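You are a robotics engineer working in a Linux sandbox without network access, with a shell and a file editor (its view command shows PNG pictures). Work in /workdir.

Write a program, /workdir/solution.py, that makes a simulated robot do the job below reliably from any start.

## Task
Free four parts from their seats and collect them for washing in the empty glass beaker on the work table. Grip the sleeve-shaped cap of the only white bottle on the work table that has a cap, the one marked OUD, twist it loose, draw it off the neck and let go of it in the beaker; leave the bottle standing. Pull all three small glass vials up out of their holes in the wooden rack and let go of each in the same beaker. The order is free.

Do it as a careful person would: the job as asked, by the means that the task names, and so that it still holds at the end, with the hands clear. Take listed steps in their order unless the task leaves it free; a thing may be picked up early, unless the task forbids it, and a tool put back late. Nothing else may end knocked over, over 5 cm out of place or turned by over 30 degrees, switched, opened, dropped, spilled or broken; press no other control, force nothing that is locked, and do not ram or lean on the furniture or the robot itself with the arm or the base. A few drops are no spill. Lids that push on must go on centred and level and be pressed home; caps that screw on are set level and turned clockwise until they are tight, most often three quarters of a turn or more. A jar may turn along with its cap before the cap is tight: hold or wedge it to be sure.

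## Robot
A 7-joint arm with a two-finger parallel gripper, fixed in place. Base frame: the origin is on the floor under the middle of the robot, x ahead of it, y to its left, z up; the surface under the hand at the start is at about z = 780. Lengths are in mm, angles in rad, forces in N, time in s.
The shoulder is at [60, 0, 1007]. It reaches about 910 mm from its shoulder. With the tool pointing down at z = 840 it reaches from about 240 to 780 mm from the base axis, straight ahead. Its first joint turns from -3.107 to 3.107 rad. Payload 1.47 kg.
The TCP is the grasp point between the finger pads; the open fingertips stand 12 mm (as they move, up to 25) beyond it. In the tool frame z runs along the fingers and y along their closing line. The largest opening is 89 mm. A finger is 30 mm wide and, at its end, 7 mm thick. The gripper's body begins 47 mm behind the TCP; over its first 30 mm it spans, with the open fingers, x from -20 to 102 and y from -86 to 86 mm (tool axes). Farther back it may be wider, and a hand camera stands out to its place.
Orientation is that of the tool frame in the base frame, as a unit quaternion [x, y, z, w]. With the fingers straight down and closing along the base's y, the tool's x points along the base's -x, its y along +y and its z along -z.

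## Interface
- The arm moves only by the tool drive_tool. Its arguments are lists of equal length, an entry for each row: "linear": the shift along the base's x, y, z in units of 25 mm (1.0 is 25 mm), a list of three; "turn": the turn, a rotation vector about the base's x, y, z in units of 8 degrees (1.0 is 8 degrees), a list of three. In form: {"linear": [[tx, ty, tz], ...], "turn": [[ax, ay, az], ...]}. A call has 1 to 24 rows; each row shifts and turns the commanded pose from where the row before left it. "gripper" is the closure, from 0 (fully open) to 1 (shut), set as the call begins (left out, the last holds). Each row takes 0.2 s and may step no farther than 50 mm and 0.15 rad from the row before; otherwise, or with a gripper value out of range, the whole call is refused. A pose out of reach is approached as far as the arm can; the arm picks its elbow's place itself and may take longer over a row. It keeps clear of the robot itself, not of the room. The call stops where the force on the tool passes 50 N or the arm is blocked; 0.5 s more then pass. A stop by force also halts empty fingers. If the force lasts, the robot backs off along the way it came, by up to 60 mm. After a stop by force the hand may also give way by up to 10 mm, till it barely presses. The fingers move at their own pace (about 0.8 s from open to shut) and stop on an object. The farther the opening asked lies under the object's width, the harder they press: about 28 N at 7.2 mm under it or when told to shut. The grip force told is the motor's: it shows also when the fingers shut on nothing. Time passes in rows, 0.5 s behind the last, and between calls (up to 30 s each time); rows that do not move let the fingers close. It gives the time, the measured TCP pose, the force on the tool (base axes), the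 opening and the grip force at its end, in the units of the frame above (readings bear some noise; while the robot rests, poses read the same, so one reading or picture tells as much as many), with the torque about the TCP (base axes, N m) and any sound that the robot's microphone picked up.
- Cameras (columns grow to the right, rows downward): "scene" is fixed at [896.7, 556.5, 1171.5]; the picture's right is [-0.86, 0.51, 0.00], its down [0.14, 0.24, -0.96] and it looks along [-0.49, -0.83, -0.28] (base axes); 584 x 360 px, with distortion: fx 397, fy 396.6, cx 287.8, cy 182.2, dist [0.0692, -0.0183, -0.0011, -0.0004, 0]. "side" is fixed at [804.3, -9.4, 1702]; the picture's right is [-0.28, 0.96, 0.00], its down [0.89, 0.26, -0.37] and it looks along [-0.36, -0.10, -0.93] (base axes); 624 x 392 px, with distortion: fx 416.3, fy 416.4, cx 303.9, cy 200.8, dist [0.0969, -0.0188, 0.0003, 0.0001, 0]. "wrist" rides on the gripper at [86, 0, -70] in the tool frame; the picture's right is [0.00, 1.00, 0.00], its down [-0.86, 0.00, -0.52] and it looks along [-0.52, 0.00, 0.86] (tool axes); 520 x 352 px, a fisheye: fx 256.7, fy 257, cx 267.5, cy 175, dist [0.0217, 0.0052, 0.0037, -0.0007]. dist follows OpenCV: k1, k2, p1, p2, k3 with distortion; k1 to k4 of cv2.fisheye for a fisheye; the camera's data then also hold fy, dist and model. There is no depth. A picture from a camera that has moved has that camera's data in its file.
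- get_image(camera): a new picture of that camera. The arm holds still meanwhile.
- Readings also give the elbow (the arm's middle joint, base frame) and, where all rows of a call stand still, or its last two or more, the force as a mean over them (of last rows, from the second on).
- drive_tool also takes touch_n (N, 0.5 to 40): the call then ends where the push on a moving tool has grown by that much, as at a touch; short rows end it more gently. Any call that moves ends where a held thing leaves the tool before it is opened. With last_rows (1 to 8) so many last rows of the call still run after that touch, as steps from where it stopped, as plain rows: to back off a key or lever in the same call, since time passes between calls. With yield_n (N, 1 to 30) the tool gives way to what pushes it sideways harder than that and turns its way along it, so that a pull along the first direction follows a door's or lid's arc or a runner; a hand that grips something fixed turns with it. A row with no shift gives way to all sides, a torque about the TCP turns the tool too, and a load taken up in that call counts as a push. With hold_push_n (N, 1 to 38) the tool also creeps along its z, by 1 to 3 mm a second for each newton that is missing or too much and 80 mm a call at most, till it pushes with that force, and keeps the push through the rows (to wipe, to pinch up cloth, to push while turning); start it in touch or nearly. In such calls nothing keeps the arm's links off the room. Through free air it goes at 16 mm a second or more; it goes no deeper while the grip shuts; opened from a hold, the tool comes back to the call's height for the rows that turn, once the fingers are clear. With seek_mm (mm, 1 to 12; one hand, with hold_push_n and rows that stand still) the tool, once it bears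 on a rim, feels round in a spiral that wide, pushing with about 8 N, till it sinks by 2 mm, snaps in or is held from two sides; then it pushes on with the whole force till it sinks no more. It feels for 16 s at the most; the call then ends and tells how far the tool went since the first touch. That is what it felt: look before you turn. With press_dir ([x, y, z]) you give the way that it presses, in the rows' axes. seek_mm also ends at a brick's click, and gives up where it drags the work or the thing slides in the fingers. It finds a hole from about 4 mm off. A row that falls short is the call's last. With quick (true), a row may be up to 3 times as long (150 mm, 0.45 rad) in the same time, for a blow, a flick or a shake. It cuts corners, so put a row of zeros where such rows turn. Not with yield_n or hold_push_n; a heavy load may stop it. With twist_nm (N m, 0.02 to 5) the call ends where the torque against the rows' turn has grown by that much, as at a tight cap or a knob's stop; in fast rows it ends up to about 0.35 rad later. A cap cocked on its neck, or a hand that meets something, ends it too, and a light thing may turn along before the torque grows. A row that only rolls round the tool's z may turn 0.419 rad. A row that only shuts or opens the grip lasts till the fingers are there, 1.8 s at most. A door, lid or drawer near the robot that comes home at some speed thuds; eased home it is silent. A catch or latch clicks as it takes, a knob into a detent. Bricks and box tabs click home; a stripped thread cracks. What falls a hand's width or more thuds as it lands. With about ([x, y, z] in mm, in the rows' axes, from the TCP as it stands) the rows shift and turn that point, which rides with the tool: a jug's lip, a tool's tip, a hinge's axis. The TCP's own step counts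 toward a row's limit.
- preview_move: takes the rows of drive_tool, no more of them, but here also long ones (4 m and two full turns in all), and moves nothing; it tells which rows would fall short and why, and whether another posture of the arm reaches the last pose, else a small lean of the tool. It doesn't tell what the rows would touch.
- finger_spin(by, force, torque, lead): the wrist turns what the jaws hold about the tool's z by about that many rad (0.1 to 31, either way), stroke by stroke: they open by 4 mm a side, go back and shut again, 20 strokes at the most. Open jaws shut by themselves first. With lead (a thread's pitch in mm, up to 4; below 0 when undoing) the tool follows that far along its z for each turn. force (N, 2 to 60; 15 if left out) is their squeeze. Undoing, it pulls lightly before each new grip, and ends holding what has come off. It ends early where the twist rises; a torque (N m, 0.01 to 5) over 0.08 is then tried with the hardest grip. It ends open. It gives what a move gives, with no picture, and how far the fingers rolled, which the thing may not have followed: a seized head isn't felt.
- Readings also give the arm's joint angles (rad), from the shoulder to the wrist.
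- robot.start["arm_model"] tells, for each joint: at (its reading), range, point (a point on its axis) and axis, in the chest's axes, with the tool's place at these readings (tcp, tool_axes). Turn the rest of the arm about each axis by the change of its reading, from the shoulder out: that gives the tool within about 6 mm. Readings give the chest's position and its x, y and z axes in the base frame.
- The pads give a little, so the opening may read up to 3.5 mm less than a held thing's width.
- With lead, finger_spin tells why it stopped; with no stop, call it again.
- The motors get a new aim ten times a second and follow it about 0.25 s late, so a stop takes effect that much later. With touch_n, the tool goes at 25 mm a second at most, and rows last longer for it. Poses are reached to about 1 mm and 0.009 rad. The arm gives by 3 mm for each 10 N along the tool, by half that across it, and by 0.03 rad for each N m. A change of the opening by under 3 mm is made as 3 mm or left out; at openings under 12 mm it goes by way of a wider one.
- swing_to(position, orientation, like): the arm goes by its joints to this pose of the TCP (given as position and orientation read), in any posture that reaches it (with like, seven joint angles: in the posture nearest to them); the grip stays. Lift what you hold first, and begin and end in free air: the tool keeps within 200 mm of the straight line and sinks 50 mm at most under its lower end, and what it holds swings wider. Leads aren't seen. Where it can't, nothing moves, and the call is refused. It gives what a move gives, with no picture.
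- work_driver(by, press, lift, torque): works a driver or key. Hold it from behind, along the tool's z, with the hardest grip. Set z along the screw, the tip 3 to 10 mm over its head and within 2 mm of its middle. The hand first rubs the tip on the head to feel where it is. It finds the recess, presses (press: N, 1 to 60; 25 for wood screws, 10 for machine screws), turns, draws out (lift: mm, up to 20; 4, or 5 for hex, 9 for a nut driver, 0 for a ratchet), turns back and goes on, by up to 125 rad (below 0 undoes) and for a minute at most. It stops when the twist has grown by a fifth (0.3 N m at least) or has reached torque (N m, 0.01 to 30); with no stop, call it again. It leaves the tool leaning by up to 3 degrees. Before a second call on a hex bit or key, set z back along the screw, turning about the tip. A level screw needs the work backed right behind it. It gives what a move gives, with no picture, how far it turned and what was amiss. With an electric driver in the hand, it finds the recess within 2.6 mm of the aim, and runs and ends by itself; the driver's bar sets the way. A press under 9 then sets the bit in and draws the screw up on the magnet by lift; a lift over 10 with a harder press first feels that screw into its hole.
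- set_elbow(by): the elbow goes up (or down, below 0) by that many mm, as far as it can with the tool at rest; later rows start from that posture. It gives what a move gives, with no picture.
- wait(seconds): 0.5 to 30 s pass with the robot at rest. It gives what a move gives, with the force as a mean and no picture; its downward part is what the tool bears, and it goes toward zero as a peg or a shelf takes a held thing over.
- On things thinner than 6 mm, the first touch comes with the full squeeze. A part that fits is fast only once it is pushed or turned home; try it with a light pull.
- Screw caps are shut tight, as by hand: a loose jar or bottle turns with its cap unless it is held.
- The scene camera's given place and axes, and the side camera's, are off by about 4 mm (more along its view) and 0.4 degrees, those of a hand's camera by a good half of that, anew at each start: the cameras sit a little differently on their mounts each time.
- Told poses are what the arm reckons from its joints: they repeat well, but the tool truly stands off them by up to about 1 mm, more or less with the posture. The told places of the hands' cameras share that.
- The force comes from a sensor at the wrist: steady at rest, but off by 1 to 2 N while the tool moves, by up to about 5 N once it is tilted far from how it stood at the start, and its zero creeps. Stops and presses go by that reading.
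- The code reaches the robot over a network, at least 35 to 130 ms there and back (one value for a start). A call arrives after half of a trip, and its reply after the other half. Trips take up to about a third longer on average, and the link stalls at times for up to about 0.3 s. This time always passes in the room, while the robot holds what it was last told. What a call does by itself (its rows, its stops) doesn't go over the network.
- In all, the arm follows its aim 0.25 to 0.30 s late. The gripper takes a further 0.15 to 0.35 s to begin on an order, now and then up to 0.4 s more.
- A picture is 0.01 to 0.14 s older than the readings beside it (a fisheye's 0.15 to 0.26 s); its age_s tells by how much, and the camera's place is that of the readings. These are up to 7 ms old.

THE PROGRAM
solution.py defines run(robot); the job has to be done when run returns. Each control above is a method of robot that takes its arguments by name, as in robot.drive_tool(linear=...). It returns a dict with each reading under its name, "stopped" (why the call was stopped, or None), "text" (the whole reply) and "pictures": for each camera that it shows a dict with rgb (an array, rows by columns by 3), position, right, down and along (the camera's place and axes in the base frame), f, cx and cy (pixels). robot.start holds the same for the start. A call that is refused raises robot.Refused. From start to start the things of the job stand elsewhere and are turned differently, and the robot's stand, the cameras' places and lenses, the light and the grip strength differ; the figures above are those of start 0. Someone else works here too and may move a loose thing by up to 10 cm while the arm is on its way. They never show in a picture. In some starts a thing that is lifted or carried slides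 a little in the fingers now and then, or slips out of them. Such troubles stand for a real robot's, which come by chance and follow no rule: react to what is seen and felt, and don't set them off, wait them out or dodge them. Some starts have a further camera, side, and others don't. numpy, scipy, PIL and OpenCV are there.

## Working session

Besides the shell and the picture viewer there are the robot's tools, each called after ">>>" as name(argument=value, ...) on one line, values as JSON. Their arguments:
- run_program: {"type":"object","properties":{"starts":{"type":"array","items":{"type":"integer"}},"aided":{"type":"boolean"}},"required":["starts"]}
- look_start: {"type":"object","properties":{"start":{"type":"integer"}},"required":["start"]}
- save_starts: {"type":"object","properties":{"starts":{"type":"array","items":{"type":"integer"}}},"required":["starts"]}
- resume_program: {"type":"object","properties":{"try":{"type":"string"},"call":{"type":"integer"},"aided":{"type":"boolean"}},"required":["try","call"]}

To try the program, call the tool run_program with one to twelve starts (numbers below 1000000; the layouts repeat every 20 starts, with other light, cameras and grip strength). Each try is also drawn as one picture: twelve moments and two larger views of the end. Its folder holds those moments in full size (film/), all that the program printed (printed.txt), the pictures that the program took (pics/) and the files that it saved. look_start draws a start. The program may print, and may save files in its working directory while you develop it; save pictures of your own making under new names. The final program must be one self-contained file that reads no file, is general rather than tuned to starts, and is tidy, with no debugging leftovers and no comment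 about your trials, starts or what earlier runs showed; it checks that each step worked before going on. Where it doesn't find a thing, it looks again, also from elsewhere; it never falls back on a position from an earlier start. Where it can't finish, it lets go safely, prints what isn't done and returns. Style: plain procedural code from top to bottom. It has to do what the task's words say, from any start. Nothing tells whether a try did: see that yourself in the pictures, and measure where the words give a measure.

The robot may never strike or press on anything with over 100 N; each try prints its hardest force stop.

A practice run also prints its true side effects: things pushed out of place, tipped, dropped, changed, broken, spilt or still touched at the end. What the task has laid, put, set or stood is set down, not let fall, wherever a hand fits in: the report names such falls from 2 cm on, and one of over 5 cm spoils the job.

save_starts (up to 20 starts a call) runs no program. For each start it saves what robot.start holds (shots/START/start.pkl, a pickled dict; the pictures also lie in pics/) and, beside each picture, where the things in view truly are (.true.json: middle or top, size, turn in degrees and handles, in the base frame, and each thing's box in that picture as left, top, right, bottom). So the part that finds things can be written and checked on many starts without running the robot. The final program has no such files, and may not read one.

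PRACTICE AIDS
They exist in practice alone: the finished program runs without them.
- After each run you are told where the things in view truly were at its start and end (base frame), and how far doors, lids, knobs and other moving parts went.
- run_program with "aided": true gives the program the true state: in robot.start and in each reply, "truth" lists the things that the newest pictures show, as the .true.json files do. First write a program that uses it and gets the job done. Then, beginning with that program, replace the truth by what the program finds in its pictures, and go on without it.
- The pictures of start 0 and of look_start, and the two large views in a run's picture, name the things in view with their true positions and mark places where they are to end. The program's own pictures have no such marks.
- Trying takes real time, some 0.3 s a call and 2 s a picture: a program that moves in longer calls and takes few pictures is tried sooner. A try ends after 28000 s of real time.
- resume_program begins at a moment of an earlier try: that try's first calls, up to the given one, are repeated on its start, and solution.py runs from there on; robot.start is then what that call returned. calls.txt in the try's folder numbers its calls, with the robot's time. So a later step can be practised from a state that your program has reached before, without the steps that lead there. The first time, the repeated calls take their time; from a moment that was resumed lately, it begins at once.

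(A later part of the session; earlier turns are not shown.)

```bash
cd /workdir && sed -n 420,800p dev/lib.py
```

```text
            cv2.fillConvexPoly(hidden, cv2.convexHull(pixels.astype(np.int32)), 1)
    colour[hidden > 0] = np.nan
    red, green, blue = np.moveaxis(colour, -1, 0)
    view.update(light=(red + green + blue) / 3, white=(green + blue) / 2, blue=blue, amber=(red + green) / 2 - blue,
                wood=np.clip((green - blue - np.nanmedian(green - blue) - 0.1) / 0.15, 0, 1))
    slope = sum(way * np.nan_to_num(ndimage.gaussian_filter(view['white'], 1.2, order, truncate=3.0))
                for way, order in ((1, (0, 1)), (1j, (1, 0))))
    view['grain'] = slope ** 2 / (abs(slope) ** 2 + 0.008 ** 2)
    return view


def fit_outline(view, layer, points, normals, effects, reach, kind, width=0.0):
    """Slide an outline onto the picture. Gives the share of it that matches and the best slide.

    The effects tell how far each point goes along its normal for a unit of each slide. The kind is
    what lies on the outline: an 'edge', a 'rise' of the layer along the normal, or a 'dark' or a
    'bright' line.
    """
    pixel = np.linalg.norm(points.mean(0) - view['eye']) / view['focal'][0]
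    step, blur = pixel / 3, 3 * np.hypot(1.0, width / pixel)
    count = int(1.8 * reach / step + 3 * blur)
    profiles = sample(view, layer, points[:, None] + step * np.arange(-count, count + 1)[:, None] * normals[:, None])
    order = 1 if kind in ('edge', 'rise') else 2
    profiles = profiles - profiles[:, count, None]
    response = ndimage.gaussian_filter1d(profiles, blur, order=order, truncate=3.0) * blur ** order
    seen = np.isfinite(response[:, count])
    response = np.nan_to_num(np.abs(response) if kind == 'edge' else -response if kind == 'bright' else response)
    response = np.maximum(response, 0) / (np.abs(response).max(1, keepdims=True) + 0.012)
    slide, score = np.zeros(effects.shape[1]), 0.0
    grid = np.stack(np.meshgrid(*[np.linspace(-1, 1, 17)] * len(slide)), -1).reshape(-1, len(slide))
    for span in (reach, reach / 6):
        slides = slide + span * grid
        places = count + slides @ effects[seen].T / step
        values = ndimage.map_coordinates(response[seen], [np.indices(places.shape)[1], places], order=1)
        scores = values.sum(1) / max(seen.sum(), 0.6 * len(seen))
        slide, score = slides[scores.argmax()], scores.max()
    return score, slide


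def camera_mount(picture, pose, opening):
    """Where the camera sits in the tool frame, from where its picture shows the open fingers."""
    (position, axes), mount = pose, CAMERA_MOUNT
    for _ in range(2):
        view = make_view(picture, pose, opening, mount)
        points, normals = [], []
        for side in (-1, 1):
            for first, last in (FINGER_EDGES + [0, opening / 2, finger_tip(opening)]) * [1, side, 1]:
                along = position + np.linspace(first, last, 10) @ axes.T
                points.append(along)
                normals.append(side * unit(np.cross(along[-1] - along[0], along - view['eye'])))
        points, normals = np.concatenate(points), np.concatenate(normals)
        mount = mount + fit_outline(view, 'whole', points, normals, -normals @ axes, 7.0, 'rise')[1]
    return mount


def table_grid(step):
    """Places on the table within the arm's reach."""
    x, y = np.meshgrid(np.arange(220.0, 1000.0, step), np.arange(-640.0, 640.0, step), indexing='ij')
    return np.stack([x, y, np.full_like(x, TABLE)], -1)


def peaks(grid, scores, count, spacing):
    """The places of the highest scores, no two of them close together."""
    scores, found = np.nan_to_num(scores, nan=-9.0), []
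    for _ in range(count):
        found.append(grid[np.unravel_index(scores.argmax(), scores.shape)])
        scores[apart(grid, found[-1]) < spacing] = -9.0
    return found


def mean_seen(values, least):
    """The mean over the first axis of what was seen, taken as at least that share of all."""
    values = np.array(values)
    return np.nansum(values, 0) / np.maximum(np.isfinite(values).sum(0), least * len(values))


def stroke_match(view, places, strokes):
    """For each place, how well the picture's edges run along the strokes, given as (offset, direction)."""
    match = seen = length = 0.0
    for offset, along in strokes:
        stroke = (project(view, places + offset + along) - project(view, places + offset)) @ [1, 1j] + 1e-9
        agreement = -(sample(view, 'grain', places + offset) * stroke.conj() ** 2).real / abs(stroke)
        match += np.nan_to_num(agreement)
        seen += abs(stroke) * np.isfinite(agreement)
        length += abs(stroke)
    return match / np.maximum(seen, 0.8 * length)


def guess_beaker(view):
    """Places with a thin dark ring at the height of the beaker's rim."""
    grid = table_grid(1.5)
    plan = sample(view, 'light', grid + (BEAKER_RIM - TABLE) * UP)
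    dips = []
    for outward in ring((0, 0), 1.0, 0.0, 32)[:, :2]:
        inner, rim, outer = [np.roll(plan, np.round(-outward * (BEAKER_RADIUS + off) / 1.5).astype(int), (0, 1))
                             for off in (-5, 0, 5)]
        dips.append(np.clip(np.minimum(inner, outer) - rim, 0, 0.12))
    return [place[:2] for place in peaks(grid, mean_seen(dips, 0.6), 3, 20)]


def fit_beaker(view, guess):
    outward = ring((0, 0), 1.0, 0.0, 60)
    rim = at_height(guess, BEAKER_RIM) + BEAKER_RADIUS * outward
    score, slide = fit_outline(view, 'light', rim, outward, outward[:, :2], 5.0, 'dark', 0.8)
    return score, guess + slide


def bottle_likeness(view, feet):
    """How well the picture's edges run along the silhouette of a bottle that stands at each of the places."""
    (radius, shoulder), (cap_radius, top) = BOTTLE_OUTLINE[[1, -1]]
    sideways = unit(np.cross(feet - view['eye'], UP))
    strokes = [(height * UP + side * size * sideways, UP) for side in (-1, 1)
               for height, size in ((12, radius), (37, radius), (62, radius), (87, radius), (142, 13.5))]
    for way in ring((0, 0), 1.0, 0.0, 10):
        height = np.where((feet - view['eye']) @ way[:, None] + radius > 0, shoulder, 0.0)
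        strokes += [(height * UP + radius * way, np.cross(UP, way)),
                    (top * UP + cap_radius * way, np.cross(UP, way) / 3)]
    return stroke_match(view, feet, strokes)


def guess_bottle(view):
    grid = table_grid(4.0)
    return [place[:2] for place in peaks(grid, bottle_likeness(view, grid), 3, 14)]


def bottle_outline(view, centre):
    """Points on the bottle's silhouette and round the top of its cap, with their normals."""
    heights = np.union1d(np.arange(4.0, 155.0, 5.0), BOTTLE_OUTLINE[:, 1])
    radii = np.interp(heights, BOTTLE_OUTLINE[:, 1], BOTTLE_OUTLINE[:, 0])
    outward = ring((0, 0), 1.0, 0.0, 48)
    points = (at_height(centre, TABLE) + heights[:, None] * UP)[:, None] + radii[:, None, None] * outward
    scale = 1 / np.maximum(view['eye'][2] - TABLE - heights, 1.0)
    rays = (points - view['eye'])[..., :2] * scale[:, None, None]
    middles = (centre - view['eye'][:2]) * scale[:, None]
    on_outline = (np.linalg.norm(rays[:, :, None] - middles, axis=-1) > (radii - 0.03) * scale).all(-1)
    on_outline[-1, ::3] = True
    return points[on_outline], np.broadcast_to(outward, points.shape)[on_outline]


def fit_bottle(view, guess):
    for reach in (10.0, 4.0):
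        points, outward = bottle_outline(view, guess)
        score, slide = fit_outline(view, 'white', points, outward, outward[:, :2], reach, 'edge')
        guess = guess + slide
    return (score + bottle_likeness(view, at_height(guess, TABLE)[None])[0]) / 2, guess


def rack_axes(rack):
    return turn_matrix(rack[2] * UP)


def rack_holes(rack):
    return at_height(rack, TABLE + RACK_SIZE[2]) + RACK_HOLES[:, None] * rack_axes(rack)[:, 0]


def guess_rack(view):
    """Places and headings at which a bar of the rack's size is yellower than its surroundings."""
    grid = table_grid(4.0)
    wood = np.nan_to_num(sample(view, 'wood', grid + RACK_SIZE[2] * UP))
    offsets = 4.0 * (np.moveaxis(np.indices((57, 57)), 0, -1) - 28)
    headings, scores = np.radians(np.arange(-90, 90, 5)), []
    for heading in headings:
        beyond = (np.abs(offsets @ turn_matrix(heading * UP)[:2, :2]) - RACK_SIZE[:2] / 2).max(-1)
        inside, outside = beyond < 0, (beyond > 6) & (beyond < 22)
        scores.append(cv2.filter2D(wood, -1, inside / inside.sum() - outside / outside.sum()))
    grid[..., 2] = headings[np.argmax(scores, 0)]
    return peaks(grid, np.max(scores, 0), 2, 40)


def fit_rack(view, guess):
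    """Fit the sides of the rack's six dark holes; the wood has to end where the rack does."""
    sides = np.repeat(ring((0, 0), 1.0, 0.0, 4), 3, 0)
    square = RACK_HOLE_WIDTH / 2 * sides + np.tile([-3.0, 0.0, 3.0], 4)[:, None] * np.cross(UP, sides)
    for reach in (9.0, 2.5):
        points = (rack_holes(guess)[:, None] + square @ rack_axes(guess).T).reshape(-1, 3)
        outward = np.tile(sides @ rack_axes(guess).T, (len(RACK_HOLES), 1))
        turning = np.cross(points - at_height(guess, 0), outward)[:, 2] / 100
        score, slide = fit_outline(view, 'light', points, outward, np.c_[outward[:, :2], turning], reach, 'rise')
        guess = guess + slide / [1, 1, 100]
    ends = np.array([(x, y, 0.0) for x in (-1, 1) for y in (-1, 1)]) * RACK_SIZE / 2
    within, beyond = [sample(view, 'wood', rack_holes(guess).mean(0) + ends * [share, 0.7, 0] @ rack_axes(guess).T)
                      for share in (0.93, 1.24)]
    return score * (0.5 + 0.5 * mean_seen(within - beyond, 0.25)), guess


def fit_vial(view, guess):
    outward = ring((0, 0), 1.0, 0.0, 24)
    mouth = at_height(guess, VIAL_TOP) + VIAL_MOUTH * outward
    score, slide = fit_outline(view, 'white', mouth, outward, outward[:, :2], 3.0, 'bright', 0.4)
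    return score, guess + slide


# ---------------------------------------------------------------- seeing what has changed
# A pair is an earlier and a later view from one place.

def patch(half_length, half_width):
    """Level points round the origin, 1 mm apart."""
    return np.moveaxis(np.mgrid[-half_length:half_length + 1, -half_width:half_width + 1, :1][..., 0], 0, -1)


def difference(pair, layer, points):
    return sample(pair[1], layer, points) - sample(pair[0], layer, points)


def paling(pair, points):
    """How much paler a patch has become, beyond what a shift by 1 mm or a change of the light explains."""
    before, after = [ndimage.gaussian_filter(sample(view, 'blue', points), 0.8) for view in pair]
    after -= ndimage.median_filter(np.nan_to_num(after - before), 41)
    return np.nan_to_num(after - np.clip(after, ndimage.minimum_filter(before, 3), ndimage.maximum_filter(before, 3)))


def new_in_beaker(pair, centre):
    points = at_height(centre, TABLE + 20) + patch(45, 45)
    changed = ndimage.gaussian_filter(np.minimum(np.abs(paling(pair, points)), 0.1), 3)
    return changed[apart(points, centre) < BEAKER_RADIUS + 2].max() > 0.03


def new_spots(pair, layer, grid):
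    """The change over a grid on the table, without its grain and without what changed all around."""
    plan = difference(pair, layer, grid)
    plan = np.nan_to_num(plan - np.nanmedian(plan))
    return ndimage.gaussian_filter(plan, 2) - ndimage.gaussian_filter(plan, 10)


def vial_on_rack(pair, rack):
    """The middle and axis of pale glass that has come onto the rack, or None."""
    points = rack_holes(rack).mean(0) + patch(90, 30) @ rack_axes(rack).T
    paler = paling(pair, points) > 0.03
    labels = ndimage.label(ndimage.binary_dilation(paler, iterations=4))[0][paler]
    glass = points[paler][labels == np.bincount(labels, minlength=1).argmax()]
    if not 45 < len(glass) < 700:
        return None
    _, sizes, ways = np.linalg.svd(glass - glass.mean(0), full_matrices=False)
    standing = sizes[0] / np.sqrt(len(glass)) < VIAL_RADIUS
    sight = pair[1]['eye'] - glass.mean(0)
    if standing:
        return glass.mean(0) + VIAL_LENGTH * (sight / sight[2] - UP / 2), UP
    return glass.mean(0) + VIAL_RADIUS * sight / sight[2], at_height(ways[0], 0)


def fit_loose_vial(pairs, guess):
    """The score, middle and axis of a new amber streak on the table, as a standing or lying vial makes."""
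    feet = at_height(guess, TABLE) + 1.5 * patch(10, 10).reshape(-1, 3)
    best = -np.inf, None, None
    for axis in [UP, *ring((0, 0), 1.0, 0.0, 24)[:12]]:
        middles = feet + (VIAL_LENGTH / 2 if axis[2] else VIAL_RADIUS) * UP
        body = middles + np.linspace(-14, 14, 8)[:, None, None] * axis
        contrasts = []
        for pair in pairs:
            across = unit(np.cross(middles - pair[1]['eye'], axis))
            tip = VIAL_LENGTH / 2 * axis + 8 * unit(np.cross(across, middles - pair[1]['eye']))
            parts = [body[:4], body[4:], body - 11 * across, body + 11 * across, [middles - tip], [middles + tip]]
            amber = np.array([np.mean([difference(pair, 'amber', part + off * across) for off in (-3, 0, 3)], (0, 1))
                              for part in parts])
            contrasts.append(amber[:2].mean(0) + amber[:2].min(0) - amber[2:].mean(0) - amber[2:].max(0))
        scores = np.nan_to_num(contrasts).mean(0) / 2
        if scores.max() > best[0]:
            best = scores.max(), middles[scores.argmax()], axis
    return best


def fit_loose_cap(view, guess):
    """The score, middle and axis of a cap on the table: it shows as a ring if it stands and a square if it lies."""
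    middles = at_height(guess, TABLE + CAP_RADIUS) + patch(24, 24).reshape(-1, 3)
    best = -np.inf, None, None
    for axis in [UP, *ring((0, 0), 1.0, 0.0, 24)[:6]]:
        sides = ring((0, 0), 1.0, 0.0, 16) if axis[2] else [axis, -axis, np.cross(UP, axis), np.cross(axis, UP)]
        strokes = [(13.2 * way + off * np.cross(UP, way), np.cross(UP, way))
                   for way in sides for off in ([0] if axis[2] else [-9, -3, 3, 9])]
        scores = stroke_match(view, middles, strokes)
        if scores.max() > best[0]:
            best = scores.max(), middles[scores.argmax()], axis
    return best


# ---------------------------------------------------------------- finding things

# For each thing: how to guess its place in a view, how to fit it there, and the least score of a find.
FINDERS = dict(beaker=(guess_beaker, fit_beaker, 0.52),
               bottle=(guess_bottle, fit_bottle, 0.54),
               rack=(guess_rack, fit_rack, 0.45),
               vial=(lambda view: [], fit_vial, 0.5))


def snapshot(job):
    follow(job, [], still=1)
    reply = job['robot'].get_image(camera='wrist')
    return reply['pictures']['wrist'], measured_pose(job), job['reading']['opening']


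def look(job):
    return make_view(*snapshot(job), job['mount'])


def look_again(job, view):
    """The pair of an earlier view and a new one from its place."""
    travel(job, *view['pose'])
    trim(job)
    return view, look(job)


def look_down_on(job, place, **options):
    heading = bearing(job, place)
    travel(job, at_height(place, TRAVEL_HEIGHT) - 60 * hand_axes(heading)[:, 0], hand_axes(heading, 0.5), **options)
    return look(job)


def find(job, name, views):
    """Look for a thing all over the views and note its place."""
    guess, fit, least = FINDERS[name]
    fits = [fit(view, place) for view in views for place in guess(view)]
    if name == 'bottle' and 'beaker' in job:
        fits = [(score, place) for score, place in fits if apart(place, job['beaker']) > 45]
    score, place = max(fits, key=lambda found: found[0], default=(0.0, None))
    if score >= least:
        job[name] = place
    return score >= least


def find_again(job, name, view):
    """Look for a thing where it was, else all over the view."""
    score, place = FINDERS[name][1](view, job[name])
    if score < job['least score'][name]:
        return find(job, name, [view])
    job[name] = place
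    return True


def survey(job, names):
    """Look over the table from high up, and from further places as long as one of the things is missing."""
    job['missing'] -= set(names)
    for lookouts in LOOKOUTS:
        snapshots = []
        for place in np.array(lookouts, float):
            travel(job, place, hand_axes(place[1] / 2600, 0.8), step=45)
            snapshots.append(snapshot(job))
        if 'mount' not in job:
            job['mount'] = np.median([camera_mount(*taken) for taken in snapshots], 0)
        views = [make_view(*taken, job['mount']) for taken in snapshots]
        job['views'].setdefault('table', views)
        names = [name for name in names if not find(job, name, views)]
        if not names:
            return True
    job['missing'] |= set(names)
    return False


def still_there(job, name, view, tolerance):
    """Whether the view shows a thing where it was; if it doesn't, the thing's new place is looked for."""
    before = job[name]
    if find_again(job, name, view):
        return apart(job[name], before) < tolerance
    if name == 'vial' or (survey(job, [name]) and apart(job[name], before) < 10):
        # The thing may only show faintly from here: ask for less next time.
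        job['least score'][name] -= 0.03
    return False


def close_in(job, name, pose, gap):
    """Go down to a pose planned for a thing, looking from high up and from that gap that it is still there."""
    (position, axes), planned = pose, job[name]
    if not travel(job, position, axes):
        return False
    job['views']['approach'] = look(job)
    if not still_there(job, name, job['views']['approach'], 10):
        return False
    hover = position + at_height(job[name] - planned, gap)
    if not move(job, hover, leaned_to_reach(job, hover, axes), 8, touch_n=4):
        return False
    trim(job)
    if not still_there(job, name, look(job), 4):
        return False
    position = position + at_height(job[name] - planned, 0)
    return move(job, position + gap * UP) and move(job, position, axes, 4, touch_n=3)


def racked_vials(job, aside):
    """The places of the vials in the rack, the farthest first, or None if the rack isn't where it was."""
    before = job['rack']
    view = look_down_on(job, before + aside * rack_axes(before)[:, 0], gripper=0.0)
    if not still_there(job, 'rack', view, 6):
```

```bash
cd /workdir && sed -n 800,1130p dev/lib.py; cat dev/mk.sh dev/lib.sh dev/ev.sh
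```

```text
    if not still_there(job, 'rack', view, 6):
        job['views'].pop('rack', None)
        return None
    job['views'].setdefault('rack', view)
    for name in ('beaker', 'bottle'):
        if apart(job[name], job['rack']) < 350:
            find_again(job, name, view)
    fits = sorted((fit_vial(view, hole[:2]) for hole in rack_holes(job['rack'])), key=lambda fit: -fit[0])
    expected = max(VIAL_COUNT - job['vials collected'], 1)
    vials = [place for score, place in fits[:expected] if score >= job['least score']['vial']]
    return sorted(vials, key=lambda place: -apart(place, job['shoulder']))


def on_free_table(job, points, margin):
    """Whether the points are in reach and beside the beaker, the bottle and the rack, as these stand and stood."""
    free = apart(points, job['shoulder']) < 790
    for places in (job, job['first places']):
        beyond = np.abs((points - at_height(places['rack'], 0)) @ rack_axes(places['rack'])) - RACK_SIZE / 2
        free &= beyond[..., :2].max(-1) > margin
        free &= np.minimum(apart(points, places['beaker']), apart(points, places['bottle'])) > BEAKER_RADIUS + margin
    return free


def survey_again(job):
    """Pairs of the first views of the table and new ones."""
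    rise(job)
    set_opening(job, FULL_OPENING)
    pairs = [look_again(job, view) for view in job['views']['table']]
    for name in job['first places']:
        find(job, name, [view for _, view in pairs])
    return pairs


def find_dropped_cap(job):
    """The middle and axis of the cap on the table, or None."""
    pairs, grid = survey_again(job), table_grid(2.0) + 12 * UP
    changes = np.median([ndimage.gaussian_filter(np.abs(new_spots(pair, 'light', grid)), 4) for pair in pairs], 0)
    for guess in peaks(grid, changes * on_free_table(job, grid, 10), 3, 40):
        if changes[apart(grid, guess) < 1].max() < 0.06:
            break
        score, middle, axis = fit_loose_cap(look_down_on(job, guess, touch_n=6), guess)
        if score > 0.52 and on_free_table(job, middle, 10):
            return middle, axis
    return None


def find_dropped_vial(job):
    """The middle and axis of a vial on the table, or None."""
    pairs, grid = survey_again(job), table_grid(2.0) + 12 * UP
    changes = np.median([new_spots(pair, 'amber', grid) for pair in pairs], 0)
    fits = [fit_loose_vial(pairs, guess) for guess in peaks(grid, changes * on_free_table(job, grid, 4), 8, 20)]
    fits = [fit for fit in fits if fit[0] > 0.048 and on_free_table(job, fit[1], 4)]
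    return max(fits, key=lambda fit: fit[0])[1:] if fits else None


# ---------------------------------------------------------------- carrying

def holding(job):
    return job['held'] is not None and job['reading']['opening'] > VIAL_RADIUS


def note_held(job, radius, ends):
    """Note where a cylinder was gripped, and points round both its ends in the tool frame."""
    position, axes = measured_pose(job)
    across = np.linalg.svd(np.diff(ends, axis=0))[2][1:]
    rim = ring((0, 0), radius, 0.0, 12)[:, :2] @ across
    job['held'] = dict(pose=(position, axes), body=(np.concatenate([end + rim for end in ends]) - position) @ axes)


def let_go(job):
    """Open the fingers a little and lift the hand clear."""
    job['held'] = None
    set_opening(job, job['reading']['opening'] + 5)
    rise(job, 8)


def put_back(job):
    """Let go; a part that is still held is first set down where it was taken."""
    if holding(job):
        position, axes = job['held']['pose']
        if apart(job['aim'][0], position) > 3:
            travel(job, position, axes)
        move(job, position, axes, 4, touch_n=3)
    let_go(job)


def lift_part(job):
    """Lift the gripped part a little. Gives False, with the hand clear, if it sticks or slips."""
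    if move(job, job['aim'][0] + 25 * UP, step=4, touch_n=12) and holding(job):
        return True
    put_back(job)
    return False


def pick_up(job, middle, axis, radius, length, racked):
    """Grip a dropped part from above, across its axis, and lift it."""
    for opening in 2 * radius + np.array([24, 12]):
        pose = plan_loose_grip(job, middle - 0.55 * radius * UP, axis, opening, racked)
        if pose is not None:
            break
    else:
        return False
    set_opening(job, opening)
    if not travel(job, *pose, touch_n=6):
        return False
    trim(job)
    if not move(job, *pose, 4, touch_n=3):
        move(job, job['aim'][0] + 1.5 * UP)
    if job['aim'][0][2] - pose[0][2] > 8 or not 1.5 * radius < set_opening(job, 0) < 2 * radius + 4:
        let_go(job)
        return False
    # Where a lying part ends is known only roughly.
    half = length * (0.5 if axis[2] else 0.75) * axis
    note_held(job, radius, [middle - half, middle + half])
    return lift_part(job)


def landed(job):
    """Look into the beaker as before the release, and tell whether something new is in it."""
    pair = look_again(job, job['views']['approach'])
    return still_there(job, 'beaker', pair[1], 10) and new_in_beaker(pair, job['beaker'])


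def deliver(job):
    """Carry the held part into the beaker and let go of it there. Gives whether it has come to lie in it."""
    body, lean = job['held']['body'], np.clip(lean_of(job['aim'][1]) - 0.35, 0, 0.3)
    for attempt in range(8):
        if attempt == 3:
            survey(job, ['beaker', 'bottle'])
        if not holding(job) or 'beaker' in job['missing']:
            break
        pose = plan_release(job, body, lean)
        if pose is None:
            continue
        arrived = close_in(job, 'beaker', pose, RELEASE_DEPTH + 40)
        (position, axes), width = job['aim'], job['reading']['opening']
        depth = BEAKER_RIM - position[2] + finger_tip(width)
        if depth > 0:
            job['spots'].append(((position + axes @ body.mean(0))[:2] - job['beaker'], width / 2 + VIAL_RADIUS + 5))
        elif depth > -VIAL_LENGTH:
            # It has met the rim, so it sticks out of the fingers farther than was thought.
            body = body * [1.3, 1, 1]
        if arrived or depth > max(RELEASE_DEPTH - 4 - 6 * attempt, LEAST_DEPTH):
            if not arrived:
                move(job, position + 2 * UP)
            set_opening(job, width + 5)
            # Fingers that stay spread could wedge in the beaker and lift it.
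            set_opening(job, 0)
            let_go(job)
            return landed(job)
    put_back(job)
    return False


# ---------------------------------------------------------------- the cap

def grip_cap(job, pose):
    """Grip the cap's narrow upper part. Gives the tare of the force sensor, or None."""
    rise(job)
    set_opening(job, 70)
    if close_in(job, 'bottle', pose, 22):
        follow(job, [], still=4)
        tare = wrench(job)
        width = set_opening(job, 0)
        if abs(width - 2 * BOTTLE_OUTLINE[-1, 0]) < 1.5:
            return tare
        set_opening(job, 70)
    return None


def turn_cap(job, tare, angle, tight):
    """One stroke, ending with open fingers. Gives how far the cap turned on its neck."""
    turned = 0.0
    going = press_and_turn(job, tare, [4, 8, 12, 16], np.zeros(4)) and press_and_turn(job, tare, [20, 22], [0, 0])
    if going and tight:
        going = press_and_turn(job, tare, np.r_[28, 33, 37, np.full(11, 41), 34, 28, 22, 22],
                               np.r_[np.zeros(4), np.linspace(0.03, 0.8, 14)])
        if going and footing(job, tare)[2] > 150:
            # The bottle has turned along with its cap: turn it back.
            press_and_turn(job, tare, np.full(8, 12), np.linspace(-0.1, -0.8, 8))
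            going = False
        turned = 0.8 * going
    while going and turned < angle - 0.05:
        part = min(angle - turned, 0.8)
        going = press_and_turn(job, tare, np.full(8, 22), np.linspace(part / 8, part, 8))
        turned += part * going
    push = footing(job, tare)[0]
    press_and_turn(job, tare, np.linspace(push, -1, 5)[1:], np.zeros(4))
    set_opening(job, 70)
    job['aim'] = measured_pose(job)
    return turned


def draw_cap(job):
    """Lift the cap off its neck. Gives whether it came free."""
    heading = bearing(job, job['bottle'])
    lean = next((lean for lean in np.arange(0, 1.3, 0.03)
                 if in_reach(job, *cap_grip(job['bottle'], CAP_LEDGE + 30, heading, lean))), 1.3)
    tare = grip_cap(job, cap_grip(job['bottle'], CAP_LEDGE + 4, heading, lean, 9.0))
    if tare is None:
        return False
    position = job['aim'][0]
    note_held(job, CAP_RADIUS, [at_height(job['bottle'], z + 3) for z in (CAP_TOP - CAP_LENGTH, CAP_TOP)])
    for lift in (6, 25):
        move(job, position + lift * UP, step=3, still=4)
        if load(job, tare)[0][2] < -1.5:
            # The bottle hangs on the cap: set it down and turn on.
            move(job, position, step=2)
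            job['held'] = None
            set_opening(job, 70)
            job['turn wanted'] += 1.6
            return False
    return True


def unscrew_cap(job):
    """Turn the cap stroke by stroke till it can be drawn off."""
    turned, setbacks = 0.0, 0
    while setbacks < 10 and 'bottle' not in job['missing']:
        left = job['turn wanted'] - turned
        if left < 0.1:
            if draw_cap(job):
                return True
            setbacks += 1
            continue
        lean, first, last = plan_strokes(job)
        height = CAP_LEDGE + 1 + THREAD_RISE * min(turned, THREAD_TURN)
        tare = grip_cap(job, cap_grip(job['bottle'], height, first, lean))
        angle = 0.0 if tare is None else turn_cap(job, tare, min(last - first, left), not turned)
        turned += angle
        setbacks += not angle
    return False


def retake_cap(job):
    """Take the cap up again after it has fallen, from the table or from the neck."""
    found = find_dropped_cap(job)
    return pick_up(job, *found, CAP_RADIUS, CAP_LENGTH, rack_holes(job['rack'])) if found else draw_cap(job)


def collect_cap(job):
    if not unscrew_cap(job):
        return
    job['cap collected'] = deliver(job)
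    for _ in range(3):
        if not job['cap collected'] and 'beaker' not in job['missing']:
            job['cap collected'] = retake_cap(job) and deliver(job)


# ---------------------------------------------------------------- the vials

def pull_vial(job, vials):
    """Pull one of the vials up out of its hole."""
    for index, vial in enumerate(vials):
        pose = plan_vial_grip(job, vial, vials[:index] + vials[index + 1:])
        if pose is not None:
            break
    else:
        return False
    job['vial'] = vial
    set_opening(job, 24)
    if not close_in(job, 'vial', pose, 35) or abs(set_opening(job, 0) - 2 * VIAL_RADIUS) > 3:
        let_go(job)
        return False
    note_held(job, VIAL_RADIUS, [at_height(job['vial'], z) for z in (VIAL_TOP - VIAL_LENGTH, VIAL_TOP)])
    return lift_part(job)


def retake_vial(job, racked):
    """Take a vial up again that has fallen onto the rack or the table."""
    found = vial_on_rack(look_again(job, job['views']['rack']), job['rack'])
    if found and pick_up(job, *found, VIAL_RADIUS, VIAL_LENGTH, racked):
        return True
    found = find_dropped_vial(job)
    return found and pick_up(job, *found, VIAL_RADIUS, VIAL_LENGTH, racked)


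def collect_vials(job):
    """Bring the vials into the beaker till the rack is empty, counting after each that none is astray."""
    searches, setbacks = 2, 0
    while setbacks < 15 and not job['missing'] & {'beaker', 'rack'}:
        vials = racked_vials(job, aside=(0, -35, 35)[setbacks % 3])
        if vials is None:
            taken = False
        elif job['vials collected'] + len(vials) < VIAL_COUNT and searches:
            searches -= 1
            taken = retake_vial(job, vials)
        elif vials:
            searches = 3
            taken = pull_vial(job, vials[::-1] if setbacks % 4 > 1 else vials)
        else:
            return
        if taken and deliver(job):
            job['vials collected'] += 1
        else:
            setbacks += 1


# ---------------------------------------------------------------- the job

def run(robot):
    job = {'robot': robot, 'reading': robot.start,
           'shoulder': np.array(robot.start['chest position']) + robot.start['arm_model']['point'][0],
           'views': {}, 'missing': set(), 'least score': dict(beaker=0.48, bottle=0.42, rack=0.45, vial=0.5),
           'held': None, 'spots': [], 'turn wanted': THREAD_TURN, 'cap collected': False, 'vials collected': 0}
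    job['aim'] = measured_pose(job)
    try:
        unwind(job)
        if survey(job, ['beaker', 'bottle', 'rack']):
            job['first places'] = {name: job[name] for name in ('beaker', 'bottle', 'rack')}
            collect_cap(job)
            collect_vials(job)
        rise(job)
    except robot.Refused as refusal:
        print('A move was refused:', refusal)
        job['aim'] = measured_pose(job)
        put_back(job)
    if job['missing']:
        print('Not found:', ', '.join(sorted(job['missing'])))
    if not job['cap collected']:
        print("Not done: the cap wasn't seen to land in the beaker.")
    if job['vials collected'] < VIAL_COUNT:
        print(f"Not done: only {job['vials collected']} of the {VIAL_COUNT} vials were seen to land in the beaker.")
    elif job['cap collected']:
        print('The cap and the vials are in the beaker.')
cd /workdir; cat dev/p0_head.py dev/p1_motion.py dev/p3_see.py dev/p4_job.py dev/p2_trace.py $1 dev/p9_wrap.py > solution.py && python3 dev/undef.py solution.py
cd /workdir; cat dev/p0_head.py dev/p1_motion.py dev/p3_see.py dev/p4_job.py | grep -v '#DEV' > dev/lib.py
for d in "$@"; do echo "== $d"; grep -v '^pt\|^grip\|^lift\|again\|find\|^vial\|LOST' $d/trace.txt | sed "s/array//g; s/{'name': 'bottle cap', //; s/'size': [^]]*\], //; s/'foot_top.*//; s/: the force on the tool changed.*/ touch/; s/  */ /g; s/\.0\b//g; s/\. /  /g; s/\.,/,/g; s/  */ /g" | cut -c1-200 | uniq; done
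```

```bash
cd /workdir && sh dev/mk.sh && tail -30 solution.py && grep -n "DEV" dev/p*.py | cut -c1-170
```

```text
unused ['traceback']
lines 1201 long [1148, 1180, 1185, 1190]
    LOG.append(dict(kind='move', by=names, aim=job['aim'], r={k: v for k, v in r.items() if k not in ('pictures',)}))
    extra = [l for l in r['text'].split('\n') if not l.startswith(KNOWN)]
    if extra or r['stopped']:
        note('  ##', names[1:], r['time_s'], r['position'], r['opening'], extra or r['stopped'])
def log_picture(job, r, tag=None, cam='wrist'):
    upd(job, r)
    tag = tag or job.get('tag') or '.'.join(n for n in callers(5) if n not in ('snapshot', 'look', 'run', 'wrapped'))
    if tag.startswith('survey'): tag = 'survey'
    LOG.append(dict(kind='pic', tag=tag, pic=r['pictures'][cam], truth=r.get('truth'), known=dict(TRUTH), pose=measured_pose(job), opening=job['reading']['opening'], time=job['reading']['time_s'],
                    belief={k: job[k] for k in ('beaker', 'bottle', 'rack', 'vial') if k in job}))
def noted(job, how, name, score, place):
    t = TRUTH.get(NAMES.get(name))
    n = sum(e['kind'] == 'pic' for e in LOG) - 1
    note('see', n, job['reading']['time_s'], how, name, round(float(score), 2), place, '' if place is None or name not in job else 'd %.1f' % apart(place, job[name]), '' if t is None or place is None else 'err %.1f' % apart(place, t['c']))
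def show(job, tare, tag):
    f = load(job, tare)[0]
    _, off, tw = footing(job, tare)
    b = TRUTH.get('perfume stock bottle', dict(yaw=0, tilt=0, c=np.zeros(3))); c = TRUTH.get('bottle cap', b)
    note(tag, f.round(1), 'cop', (off[:2] / max(f[2], 5)).round(0), 'tw', round(tw), 'z', job['reading']['position'][2], 'o', job['reading']['opening'], 'h', round(np.degrees(heading_of(measured_pose(job)[1]))), 'cap', c['yaw'], c['c'][2], 'bot', b['yaw'], b['tilt'], (job['bottle'] - b['c'][:2]).round(1), (job['reading']['stopped'] or '')[:40])
def begin(job):
    upd(job, job['robot'].start)
    LOG.append(dict(kind='start', start=job['robot'].start))


inner_run = run
def run(robot):
    try:
        inner_run(robot)
    finally:
        pickle.dump(LOG, open('log.pkl', 'wb'))
dev/p1_motion.py:76:        trace(job)  #DEV
dev/p1_motion.py:348:    show(job, tare, 'pt')  #DEV
dev/p3_see.py:248:    note('landed', changed[apart(points, centre) < BEAKER_RADIUS + 2].max().round(3))  #DEV
dev/p3_see.py:265:    note('glass', len(glass))  #DEV
dev/p4_job.py:15:    log_picture(job, reply)  #DEV
dev/p4_job.py:43:    noted(job, 'find', name, score, place)  #DEV
dev/p4_job.py:52:    noted(job, 'again', name, score, place)  #DEV
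dev/p4_job.py:119:    note('holes', aside, np.array([f[0] for f in fits]))  #DEV
dev/p4_job.py:153:        note('loose cap', guess, changes[apart(grid, guess) < 1], round(score, 2), middle, axis, TRUTH.get('bottle cap'))  #DEV
dev/p4_job.py:164:    note('loose vial', [(round(float(s), 3), m, a) for s, m, a in sorted(fits, key=lambda f: -f[0]) if on_free_table(job, m, 4)][:2])  #DEV
dev/p4_job.py:215:        note('!! no plan')  #DEV
dev/p4_job.py:223:    note('pick up', middle, axis, pose[0], job['aim'][0], np.degrees([heading_of(pose[1]), lean_of(pose[1])]), opening)  #DEV
dev/p4_job.py:259:            note('release', attempt, arrived, round(depth, 1), job['reading']['position'], width, np.degrees([heading_of(pose[1]), lean_of(pose[1])]), j
dev/p4_job.py:265:            note('shut', job['reading']['opening'])  #DEV
dev/p4_job.py:268:    note('!! LOST', job['reading']['position'], holding(job))  #DEV
dev/p4_job.py:283:        note('grip', np.degrees([heading_of(pose[1]), lean_of(pose[1])]), width)  #DEV
dev/p4_job.py:325:        note('lift', lift, load(job, tare)[0], job['reading']['opening'])  #DEV
dev/p4_job.py:381:    note('vial', vial, np.degrees([heading_of(pose[1]), np.arcsin(pose[1][2, 0])]))  #DEV
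dev/p4_job.py:428:    begin(job)  #DEV
```

>>> run_program(starts=[216,217,218,219,222,226,227,230])

```text
start 216: the program ran to its end; ended at 314 s after 180 calls; force stops 0; side effects: none; picture: runs/027_start216/film.png
truly, at the start (base frame, mm): perfume stock bottle middle [576.0, -152.0, 853.0], turned -58.0 degrees; beaker top [658.0, -274.0, 784.0], turned 15.0 degrees; glass vial middle [575.0, 50.0, 804.0], turned 90.0 degrees; glass vial middle [653.0, 50.0, 804.0], turned 90.0 degrees; glass vial middle [627.0, 50.0, 804.0], turned 90.0 degrees; bottle cap middle [576.0, -152.0, 922.0], turned -58.0 degrees; lab beaker middle [656.0, -274.0, 827.0], turned 15.0 degrees
truly, at the end (base frame, mm): perfume stock bottle middle [576.0, -152.0, 853.0], turned -57.0 degrees; beaker top [658.0, -274.0, 784.0], turned 15.0 degrees; glass vial middle [659.0, -291.0, 802.0], turned 176.0 degrees; glass vial middle [646.0, -283.0, 802.0], turned 124.0 degrees; glass vial middle [642.0, -268.0, 802.0], turned 55.0 degrees; vial rack middle [640.0, 50.0, 790.0], turned 0.0 degrees; lab beaker middle [656.0, -274.0, 827.0], turned 15.0 degrees; bottle cap middle [664.0, -270.0, 797.0], turned -147.0 degrees; cleaning cloth middle [904.0, 65.0, 784.0], its own corners [[851.0, 141.0, 785.0], [823.0, 24.0, 783.0], [956.0, -10.0, 784.0], [983.0, 104.0, 786.0]], 98% lying open; vial stopper middle [895.0, -164.0, 785.0], turned -127.0 degrees; vial stopper middle [894.0, -170.0, 794.0], turned -130.0 degrees; vial stopper middle [900.0, -162.0, 788.0], turned -173.0 degrees; vial stopper middle [913.0, -162.0, 788.0], turned -118.0 degrees; vial stopper middle [894.0, -166.0, 789.0], turned -145.0 degrees; vial stopper middle [928.0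, -138.0, 785.0], turned -65.0 degrees; vial stopper middle [905.0, -154.0, 794.0], turned -103.0 degrees
The cap and the vials are in the beaker.

start 217: the program ran to its end; ended at 318 s after 184 calls; force stops 0; side effects: none; picture: runs/027_start217/film.png
truly, at the start (base frame, mm): perfume stock bottle middle [716.0, 37.0, 853.0], turned 118.0 degrees; beaker top [607.0, -277.0, 784.0], turned 85.0 degrees; glass vial middle [575.0, 150.0, 804.0], turned 90.0 degrees; glass vial middle [653.0, 150.0, 804.0], turned 90.0 degrees; glass vial middle [627.0, 150.0, 804.0], turned 90.0 degrees
truly, at the end (base frame, mm): perfume stock bottle middle [715.0, 39.0, 853.0], turned 119.0 degrees; beaker top [607.0, -278.0, 784.0], turned 85.0 degrees; glass vial middle [594.0, -270.0, 802.0], turned 64.0 degrees; glass vial middle [593.0, -287.0, 802.0], turned 124.0 degrees; glass vial middle [602.0, -295.0, 802.0], turned 176.0 degrees; vial rack middle [640.0, 150.0, 790.0], turned 0.0 degrees; cleaning cloth middle [904.0, 165.0, 784.0], its own corners [[851.0, 241.0, 785.0], [823.0, 124.0, 783.0], [956.0, 90.0, 784.0], [983.0, 204.0, 786.0]], 98% lying open; vial stopper middle [895.0, -64.0, 785.0], turned -127.0 degrees; vial stopper middle [894.0, -71.0, 794.0], turned -130.0 degrees; vial stopper middle [900.0, -62.0, 788.0], turned -173.0 degrees; vial stopper middle [913.0, -62.0, 788.0], turned -118.0 degrees; vial stopper middle [894.0, -66.0, 789.0], turned -145.0 degrees; vial stopper middle [905.0, -54.0, 794.0], turned -103.0 degrees; vial stopper middle [928.0, -39.0, 785.0], turned -65.0 degrees; vial stopper middle [925.0, -52.0, 797.0], turned 11.0 degrees; vial stopper middle [895.0, -75.0, 788.0], turned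 -4.0 degrees
The cap and the vials are in the beaker.

start 218: the program ran to its end; ended at 322 s after 181 calls; force stops 0; side effects: none; picture: runs/027_start218/film.png
truly, at the start (base frame, mm): perfume stock bottle middle [486.0, -97.0, 853.0], turned -173.0 degrees; beaker top [692.0, -9.0, 784.0], turned -150.0 degrees; glass vial middle [525.0, 150.0, 804.0], turned 90.0 degrees; glass vial middle [603.0, 150.0, 804.0], turned 90.0 degrees; glass vial middle [577.0, 150.0, 804.0], turned 90.0 degrees; bottle cap middle [486.0, -97.0, 922.0], turned -173.0 degrees
truly, at the end (base frame, mm): perfume stock bottle middle [487.0, -96.0, 853.0], turned -172.0 degrees; beaker top [692.0, -9.0, 784.0], turned -150.0 degrees; glass vial middle [676.0, -9.0, 802.0], turned 88.0 degrees; glass vial middle [683.0, -23.0, 802.0], turned 147.0 degrees; glass vial middle [699.0, -24.0, 802.0], turned -150.0 degrees; vial rack middle [590.0, 150.0, 790.0], turned 0.0 degrees; lab beaker middle [694.0, -8.0, 827.0], turned -150.0 degrees; bottle cap middle [696.0, -3.0, 797.0], turned 135.0 degrees; cleaning cloth middle [854.0, 165.0, 784.0], its own corners [[801.0, 241.0, 785.0], [773.0, 124.0, 783.0], [906.0, 90.0, 784.0], [933.0, 204.0, 786.0]], 98% lying open; vial stopper middle [845.0, -64.0, 785.0], turned -127.0 degrees; vial stopper middle [844.0, -71.0, 794.0], turned -130.0 degrees; vial stopper middle [850.0, -62.0, 788.0], turned -173.0 degrees; vial stopper middle [863.0, -62.0, 788.0], turned -118.0 degrees; vial stopper middle [844.0, -66.0, 789.0], turned -145.0 degrees; vial stopper middle [855.0, -54.0, 794.0], turned -103.0 degrees; vial stopper middle [878.0, -39.0, 785.0], turned -65.0 degrees
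The cap and the vials are in the beaker.

start 219: the program ran to its end; ended at 317 s after 181 calls; force stops 0; side effects: none; picture: runs/027_start219/film.png
truly, at the start (base frame, mm): perfume stock bottle middle [586.0, -260.0, 853.0], turned -54.0 degrees; beaker top [483.0, -85.0, 784.0], turned -98.0 degrees; glass vial middle [625.0, 100.0, 804.0], turned 90.0 degrees; glass vial middle [703.0, 100.0, 804.0], turned 90.0 degrees; glass vial middle [677.0, 100.0, 804.0], turned 90.0 degrees; bottle cap middle [586.0, -260.0, 922.0], turned -54.0 degrees
truly, at the end (base frame, mm): perfume stock bottle middle [586.0, -260.0, 853.0], turned -53.0 degrees; beaker top [483.0, -85.0, 784.0], turned -98.0 degrees; vial rack middle [690.0, 100.0, 790.0], turned 0.0 degrees; lab beaker middle [483.0, -83.0, 827.0], turned -98.0 degrees; bottle cap middle [489.0, -79.0, 797.0], turned -114.0 degrees; cleaning cloth middle [954.0, 115.0, 784.0], its own corners [[901.0, 191.0, 785.0], [873.0, 74.0, 783.0], [1006.0, 40.0, 784.0], [1033.0, 154.0, 786.0]], 98% lying open; vial stopper middle [945.0, -114.0, 785.0], turned -127.0 degrees; vial stopper middle [944.0, -121.0, 794.0], turned -130.0 degrees; vial stopper middle [950.0, -112.0, 788.0], turned -173.0 degrees; vial stopper middle [963.0, -112.0, 788.0], turned -118.0 degrees; vial stopper middle [944.0, -116.0, 789.0], turned -145.0 degrees; vial stopper middle [955.0, -104.0, 794.0], turned -103.0 degrees; vial stopper middle [978.0, -89.0, 785.0], turned -65.0 degrees; vial stopper middle [974.0, -102.0, 797.0], turned 11.0 degrees; vial stopper middle [945.0, -125.0, 788.0], turned -4.0 degrees; vial stopper middle [952.0, -120.0, 791.0], turned -58.0 degrees
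The cap and the vials are in the beaker.

start 222: the program ran to its end; ended at 390 s after 233 calls; force stops 0; side effects: none; picture: runs/027_start222/film.png
truly, at the start (base frame, mm): perfume stock bottle middle [856.0, -49.0, 853.0], turned 179.0 degrees; beaker top [532.0, -112.0, 784.0], turned 138.0 degrees; glass vial middle [625.0, 150.0, 804.0], turned 90.0 degrees; glass vial middle [703.0, 150.0, 804.0], turned 90.0 degrees; glass vial middle [677.0, 150.0, 804.0], turned 90.0 degrees; lab beaker middle [533.0, -113.0, 827.0], turned 138.0 degrees
truly, at the end (base frame, mm): perfume stock bottle middle [855.0, -54.0, 853.0], turned -179.0 degrees; beaker top [532.0, -112.0, 784.0], turned 138.0 degrees; vial rack middle [690.0, 150.0, 790.0], turned 0.0 degrees; bottle cap middle [544.0, -100.0, 797.0], turned 98.0 degrees; lab beaker middle [533.0, -113.0, 827.0], turned 138.0 degrees; cleaning cloth middle [954.0, 165.0, 784.0], its own corners [[901.0, 241.0, 785.0], [873.0, 124.0, 783.0], [1006.0, 90.0, 784.0], [1033.0, 204.0, 786.0]], 98% lying open; vial stopper middle [945.0, -64.0, 785.0], turned -127.0 degrees; vial stopper middle [944.0, -71.0, 794.0], turned -130.0 degrees; vial stopper middle [950.0, -62.0, 788.0], turned -173.0 degrees; vial stopper middle [963.0, -62.0, 788.0], turned -118.0 degrees; vial stopper middle [944.0, -66.0, 789.0], turned -145.0 degrees; vial stopper middle [955.0, -54.0, 794.0], turned -103.0 degrees; vial stopper middle [978.0, -39.0, 785.0], turned -65.0 degrees; vial stopper middle [975.0, -52.0, 797.0], turned 11.0 degrees; vial stopper middle [952.0, -70.0, 791.0], turned -58.0 degrees; vial stopper middle [965.0, -89.0, 798.0], turned -152.0 degrees
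The cap and the vials are in the beaker.

start 226: the program ran to its end; ended at 361 s after 216 calls; force stops 0; side effects: none; picture: runs/027_start226/film.png
truly, at the start (base frame, mm): perfume stock bottle middle [787.0, -136.0, 853.0], turned -89.0 degrees; beaker top [500.0, -183.0, 784.0], turned -117.0 degrees; lab beaker middle [501.0, -182.0, 827.0], turned -117.0 degrees
truly, at the end (base frame, mm): perfume stock bottle middle [788.0, -139.0, 853.0], turned -87.0 degrees; beaker top [500.0, -183.0, 784.0], turned -117.0 degrees; vial rack middle [690.0, 50.0, 790.0], turned 0.0 degrees; lab beaker middle [501.0, -182.0, 827.0], turned -117.0 degrees; bottle cap middle [509.0, -176.0, 797.0], turned -168.0 degrees; cleaning cloth middle [954.0, 65.0, 784.0], its own corners [[901.0, 141.0, 785.0], [873.0, 24.0, 783.0], [1006.0, -10.0, 784.0], [1033.0, 104.0, 786.0]], 98% lying open; vial stopper middle [945.0, -164.0, 785.0], turned -127.0 degrees; vial stopper middle [944.0, -171.0, 794.0], turned -130.0 degrees; vial stopper middle [950.0, -162.0, 788.0], turned -173.0 degrees; vial stopper middle [963.0, -162.0, 788.0], turned -118.0 degrees; vial stopper middle [944.0, -166.0, 789.0], turned -145.0 degrees; vial stopper middle [978.0, -139.0, 785.0], turned -65.0 degrees; vial stopper middle [955.0, -154.0, 794.0], turned -103.0 degrees; vial stopper middle [974.0, -152.0, 797.0], turned 11.0 degrees; vial stopper middle [945.0, -175.0, 788.0], turned -4.0 degrees
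The cap and the vials are in the beaker.

start 227: the program ran to its end; ended at 312 s after 181 calls; force stops 0; side effects: bottle oud/cap tipped; picture: runs/027_start227/film.png
truly, at the start (base frame, mm): perfume stock bottle middle [446.0, -71.0, 853.0], turned -13.0 degrees; beaker top [443.0, -332.0, 784.0], turned -153.0 degrees; glass vial middle [525.0, 100.0, 804.0], turned 90.0 degrees; glass vial middle [603.0, 100.0, 804.0], turned 90.0 degrees; glass vial middle [577.0, 100.0, 804.0], turned 90.0 degrees; lab beaker middle [445.0, -331.0, 827.0], turned -153.0 degrees; bottle cap middle [446.0, -71.0, 922.0], turned -13.0 degrees
truly, at the end (base frame, mm): perfume stock bottle middle [446.0, -71.0, 853.0], turned -12.0 degrees; beaker top [443.0, -332.0, 784.0], turned -152.0 degrees; glass vial middle [439.0, -348.0, 802.0], turned 167.0 degrees; glass vial middle [420.0, -343.0, 802.0], turned 93.0 degrees; glass vial middle [418.0, -331.0, 802.0], turned 121.0 degrees; vial rack middle [590.0, 100.0, 790.0], turned 0.0 degrees; cleaning cloth middle [854.0, 115.0, 784.0], its own corners [[801.0, 191.0, 785.0], [773.0, 74.0, 783.0], [906.0, 40.0, 784.0], [933.0, 154.0, 786.0]], 98% lying open; vial stopper middle [845.0, -114.0, 785.0], turned -127.0 degrees; vial stopper middle [844.0, -121.0, 794.0], turned -130.0 degrees; vial stopper middle [850.0, -112.0, 788.0], turned -173.0 degrees; vial stopper middle [863.0, -112.0, 788.0], turned -118.0 degrees; vial stopper middle [844.0, -116.0, 789.0], turned -145.0 degrees; vial stopper middle [855.0, -104.0, 794.0], turned -103.0 degrees; vial stopper middle [878.0, -89.0, 785.0], turned -65.0 degrees; vial stopper middle [874.0, -102.0, 797.0], turned 11.0 degrees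; vial stopper middle [845.0, -125.0, 788.0], turned -4.0 degrees
The cap and the vials are in the beaker.

start 230: the program ran to its end; ended at 335 s after 197 calls; force stops 0; side effects: none; picture: runs/027_start230/film.png
truly, at the start (base frame, mm): perfume stock bottle middle [744.0, -102.0, 853.0], turned 116.0 degrees; beaker top [629.0, -133.0, 784.0], turned 104.0 degrees; glass vial middle [575.0, 100.0, 804.0], turned 90.0 degrees; glass vial middle [653.0, 100.0, 804.0], turned 90.0 degrees; glass vial middle [627.0, 100.0, 804.0], turned 90.0 degrees; lab beaker middle [629.0, -135.0, 827.0], turned 104.0 degrees
truly, at the end (base frame, mm): perfume stock bottle middle [745.0, -104.0, 853.0], turned 117.0 degrees; beaker top [629.0, -133.0, 784.0], turned 104.0 degrees; glass vial middle [614.0, -129.0, 802.0], turned 76.0 degrees; glass vial middle [617.0, -146.0, 802.0], turned 135.0 degrees; glass vial middle [633.0, -150.0, 802.0], turned -166.0 degrees; vial rack middle [640.0, 100.0, 790.0], turned 0.0 degrees; lab beaker middle [629.0, -135.0, 827.0], turned 104.0 degrees; bottle cap middle [641.0, -120.0, 797.0], turned 37.0 degrees; cleaning cloth middle [904.0, 115.0, 784.0], its own corners [[851.0, 191.0, 785.0], [823.0, 74.0, 783.0], [956.0, 40.0, 784.0], [983.0, 154.0, 786.0]], 98% lying open; vial stopper middle [895.0, -114.0, 785.0], turned -127.0 degrees; vial stopper middle [894.0, -121.0, 794.0], turned -130.0 degrees; vial stopper middle [900.0, -112.0, 788.0], turned -173.0 degrees; vial stopper middle [913.0, -112.0, 788.0], turned -118.0 degrees; vial stopper middle [894.0, -116.0, 789.0], turned -145.0 degrees; vial stopper middle [905.0, -104.0, 794.0], turned -103.0 degrees; vial stopper middle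 [928.0, -89.0, 785.0], turned -65.0 degrees
The cap and the vials are in the beaker.
```

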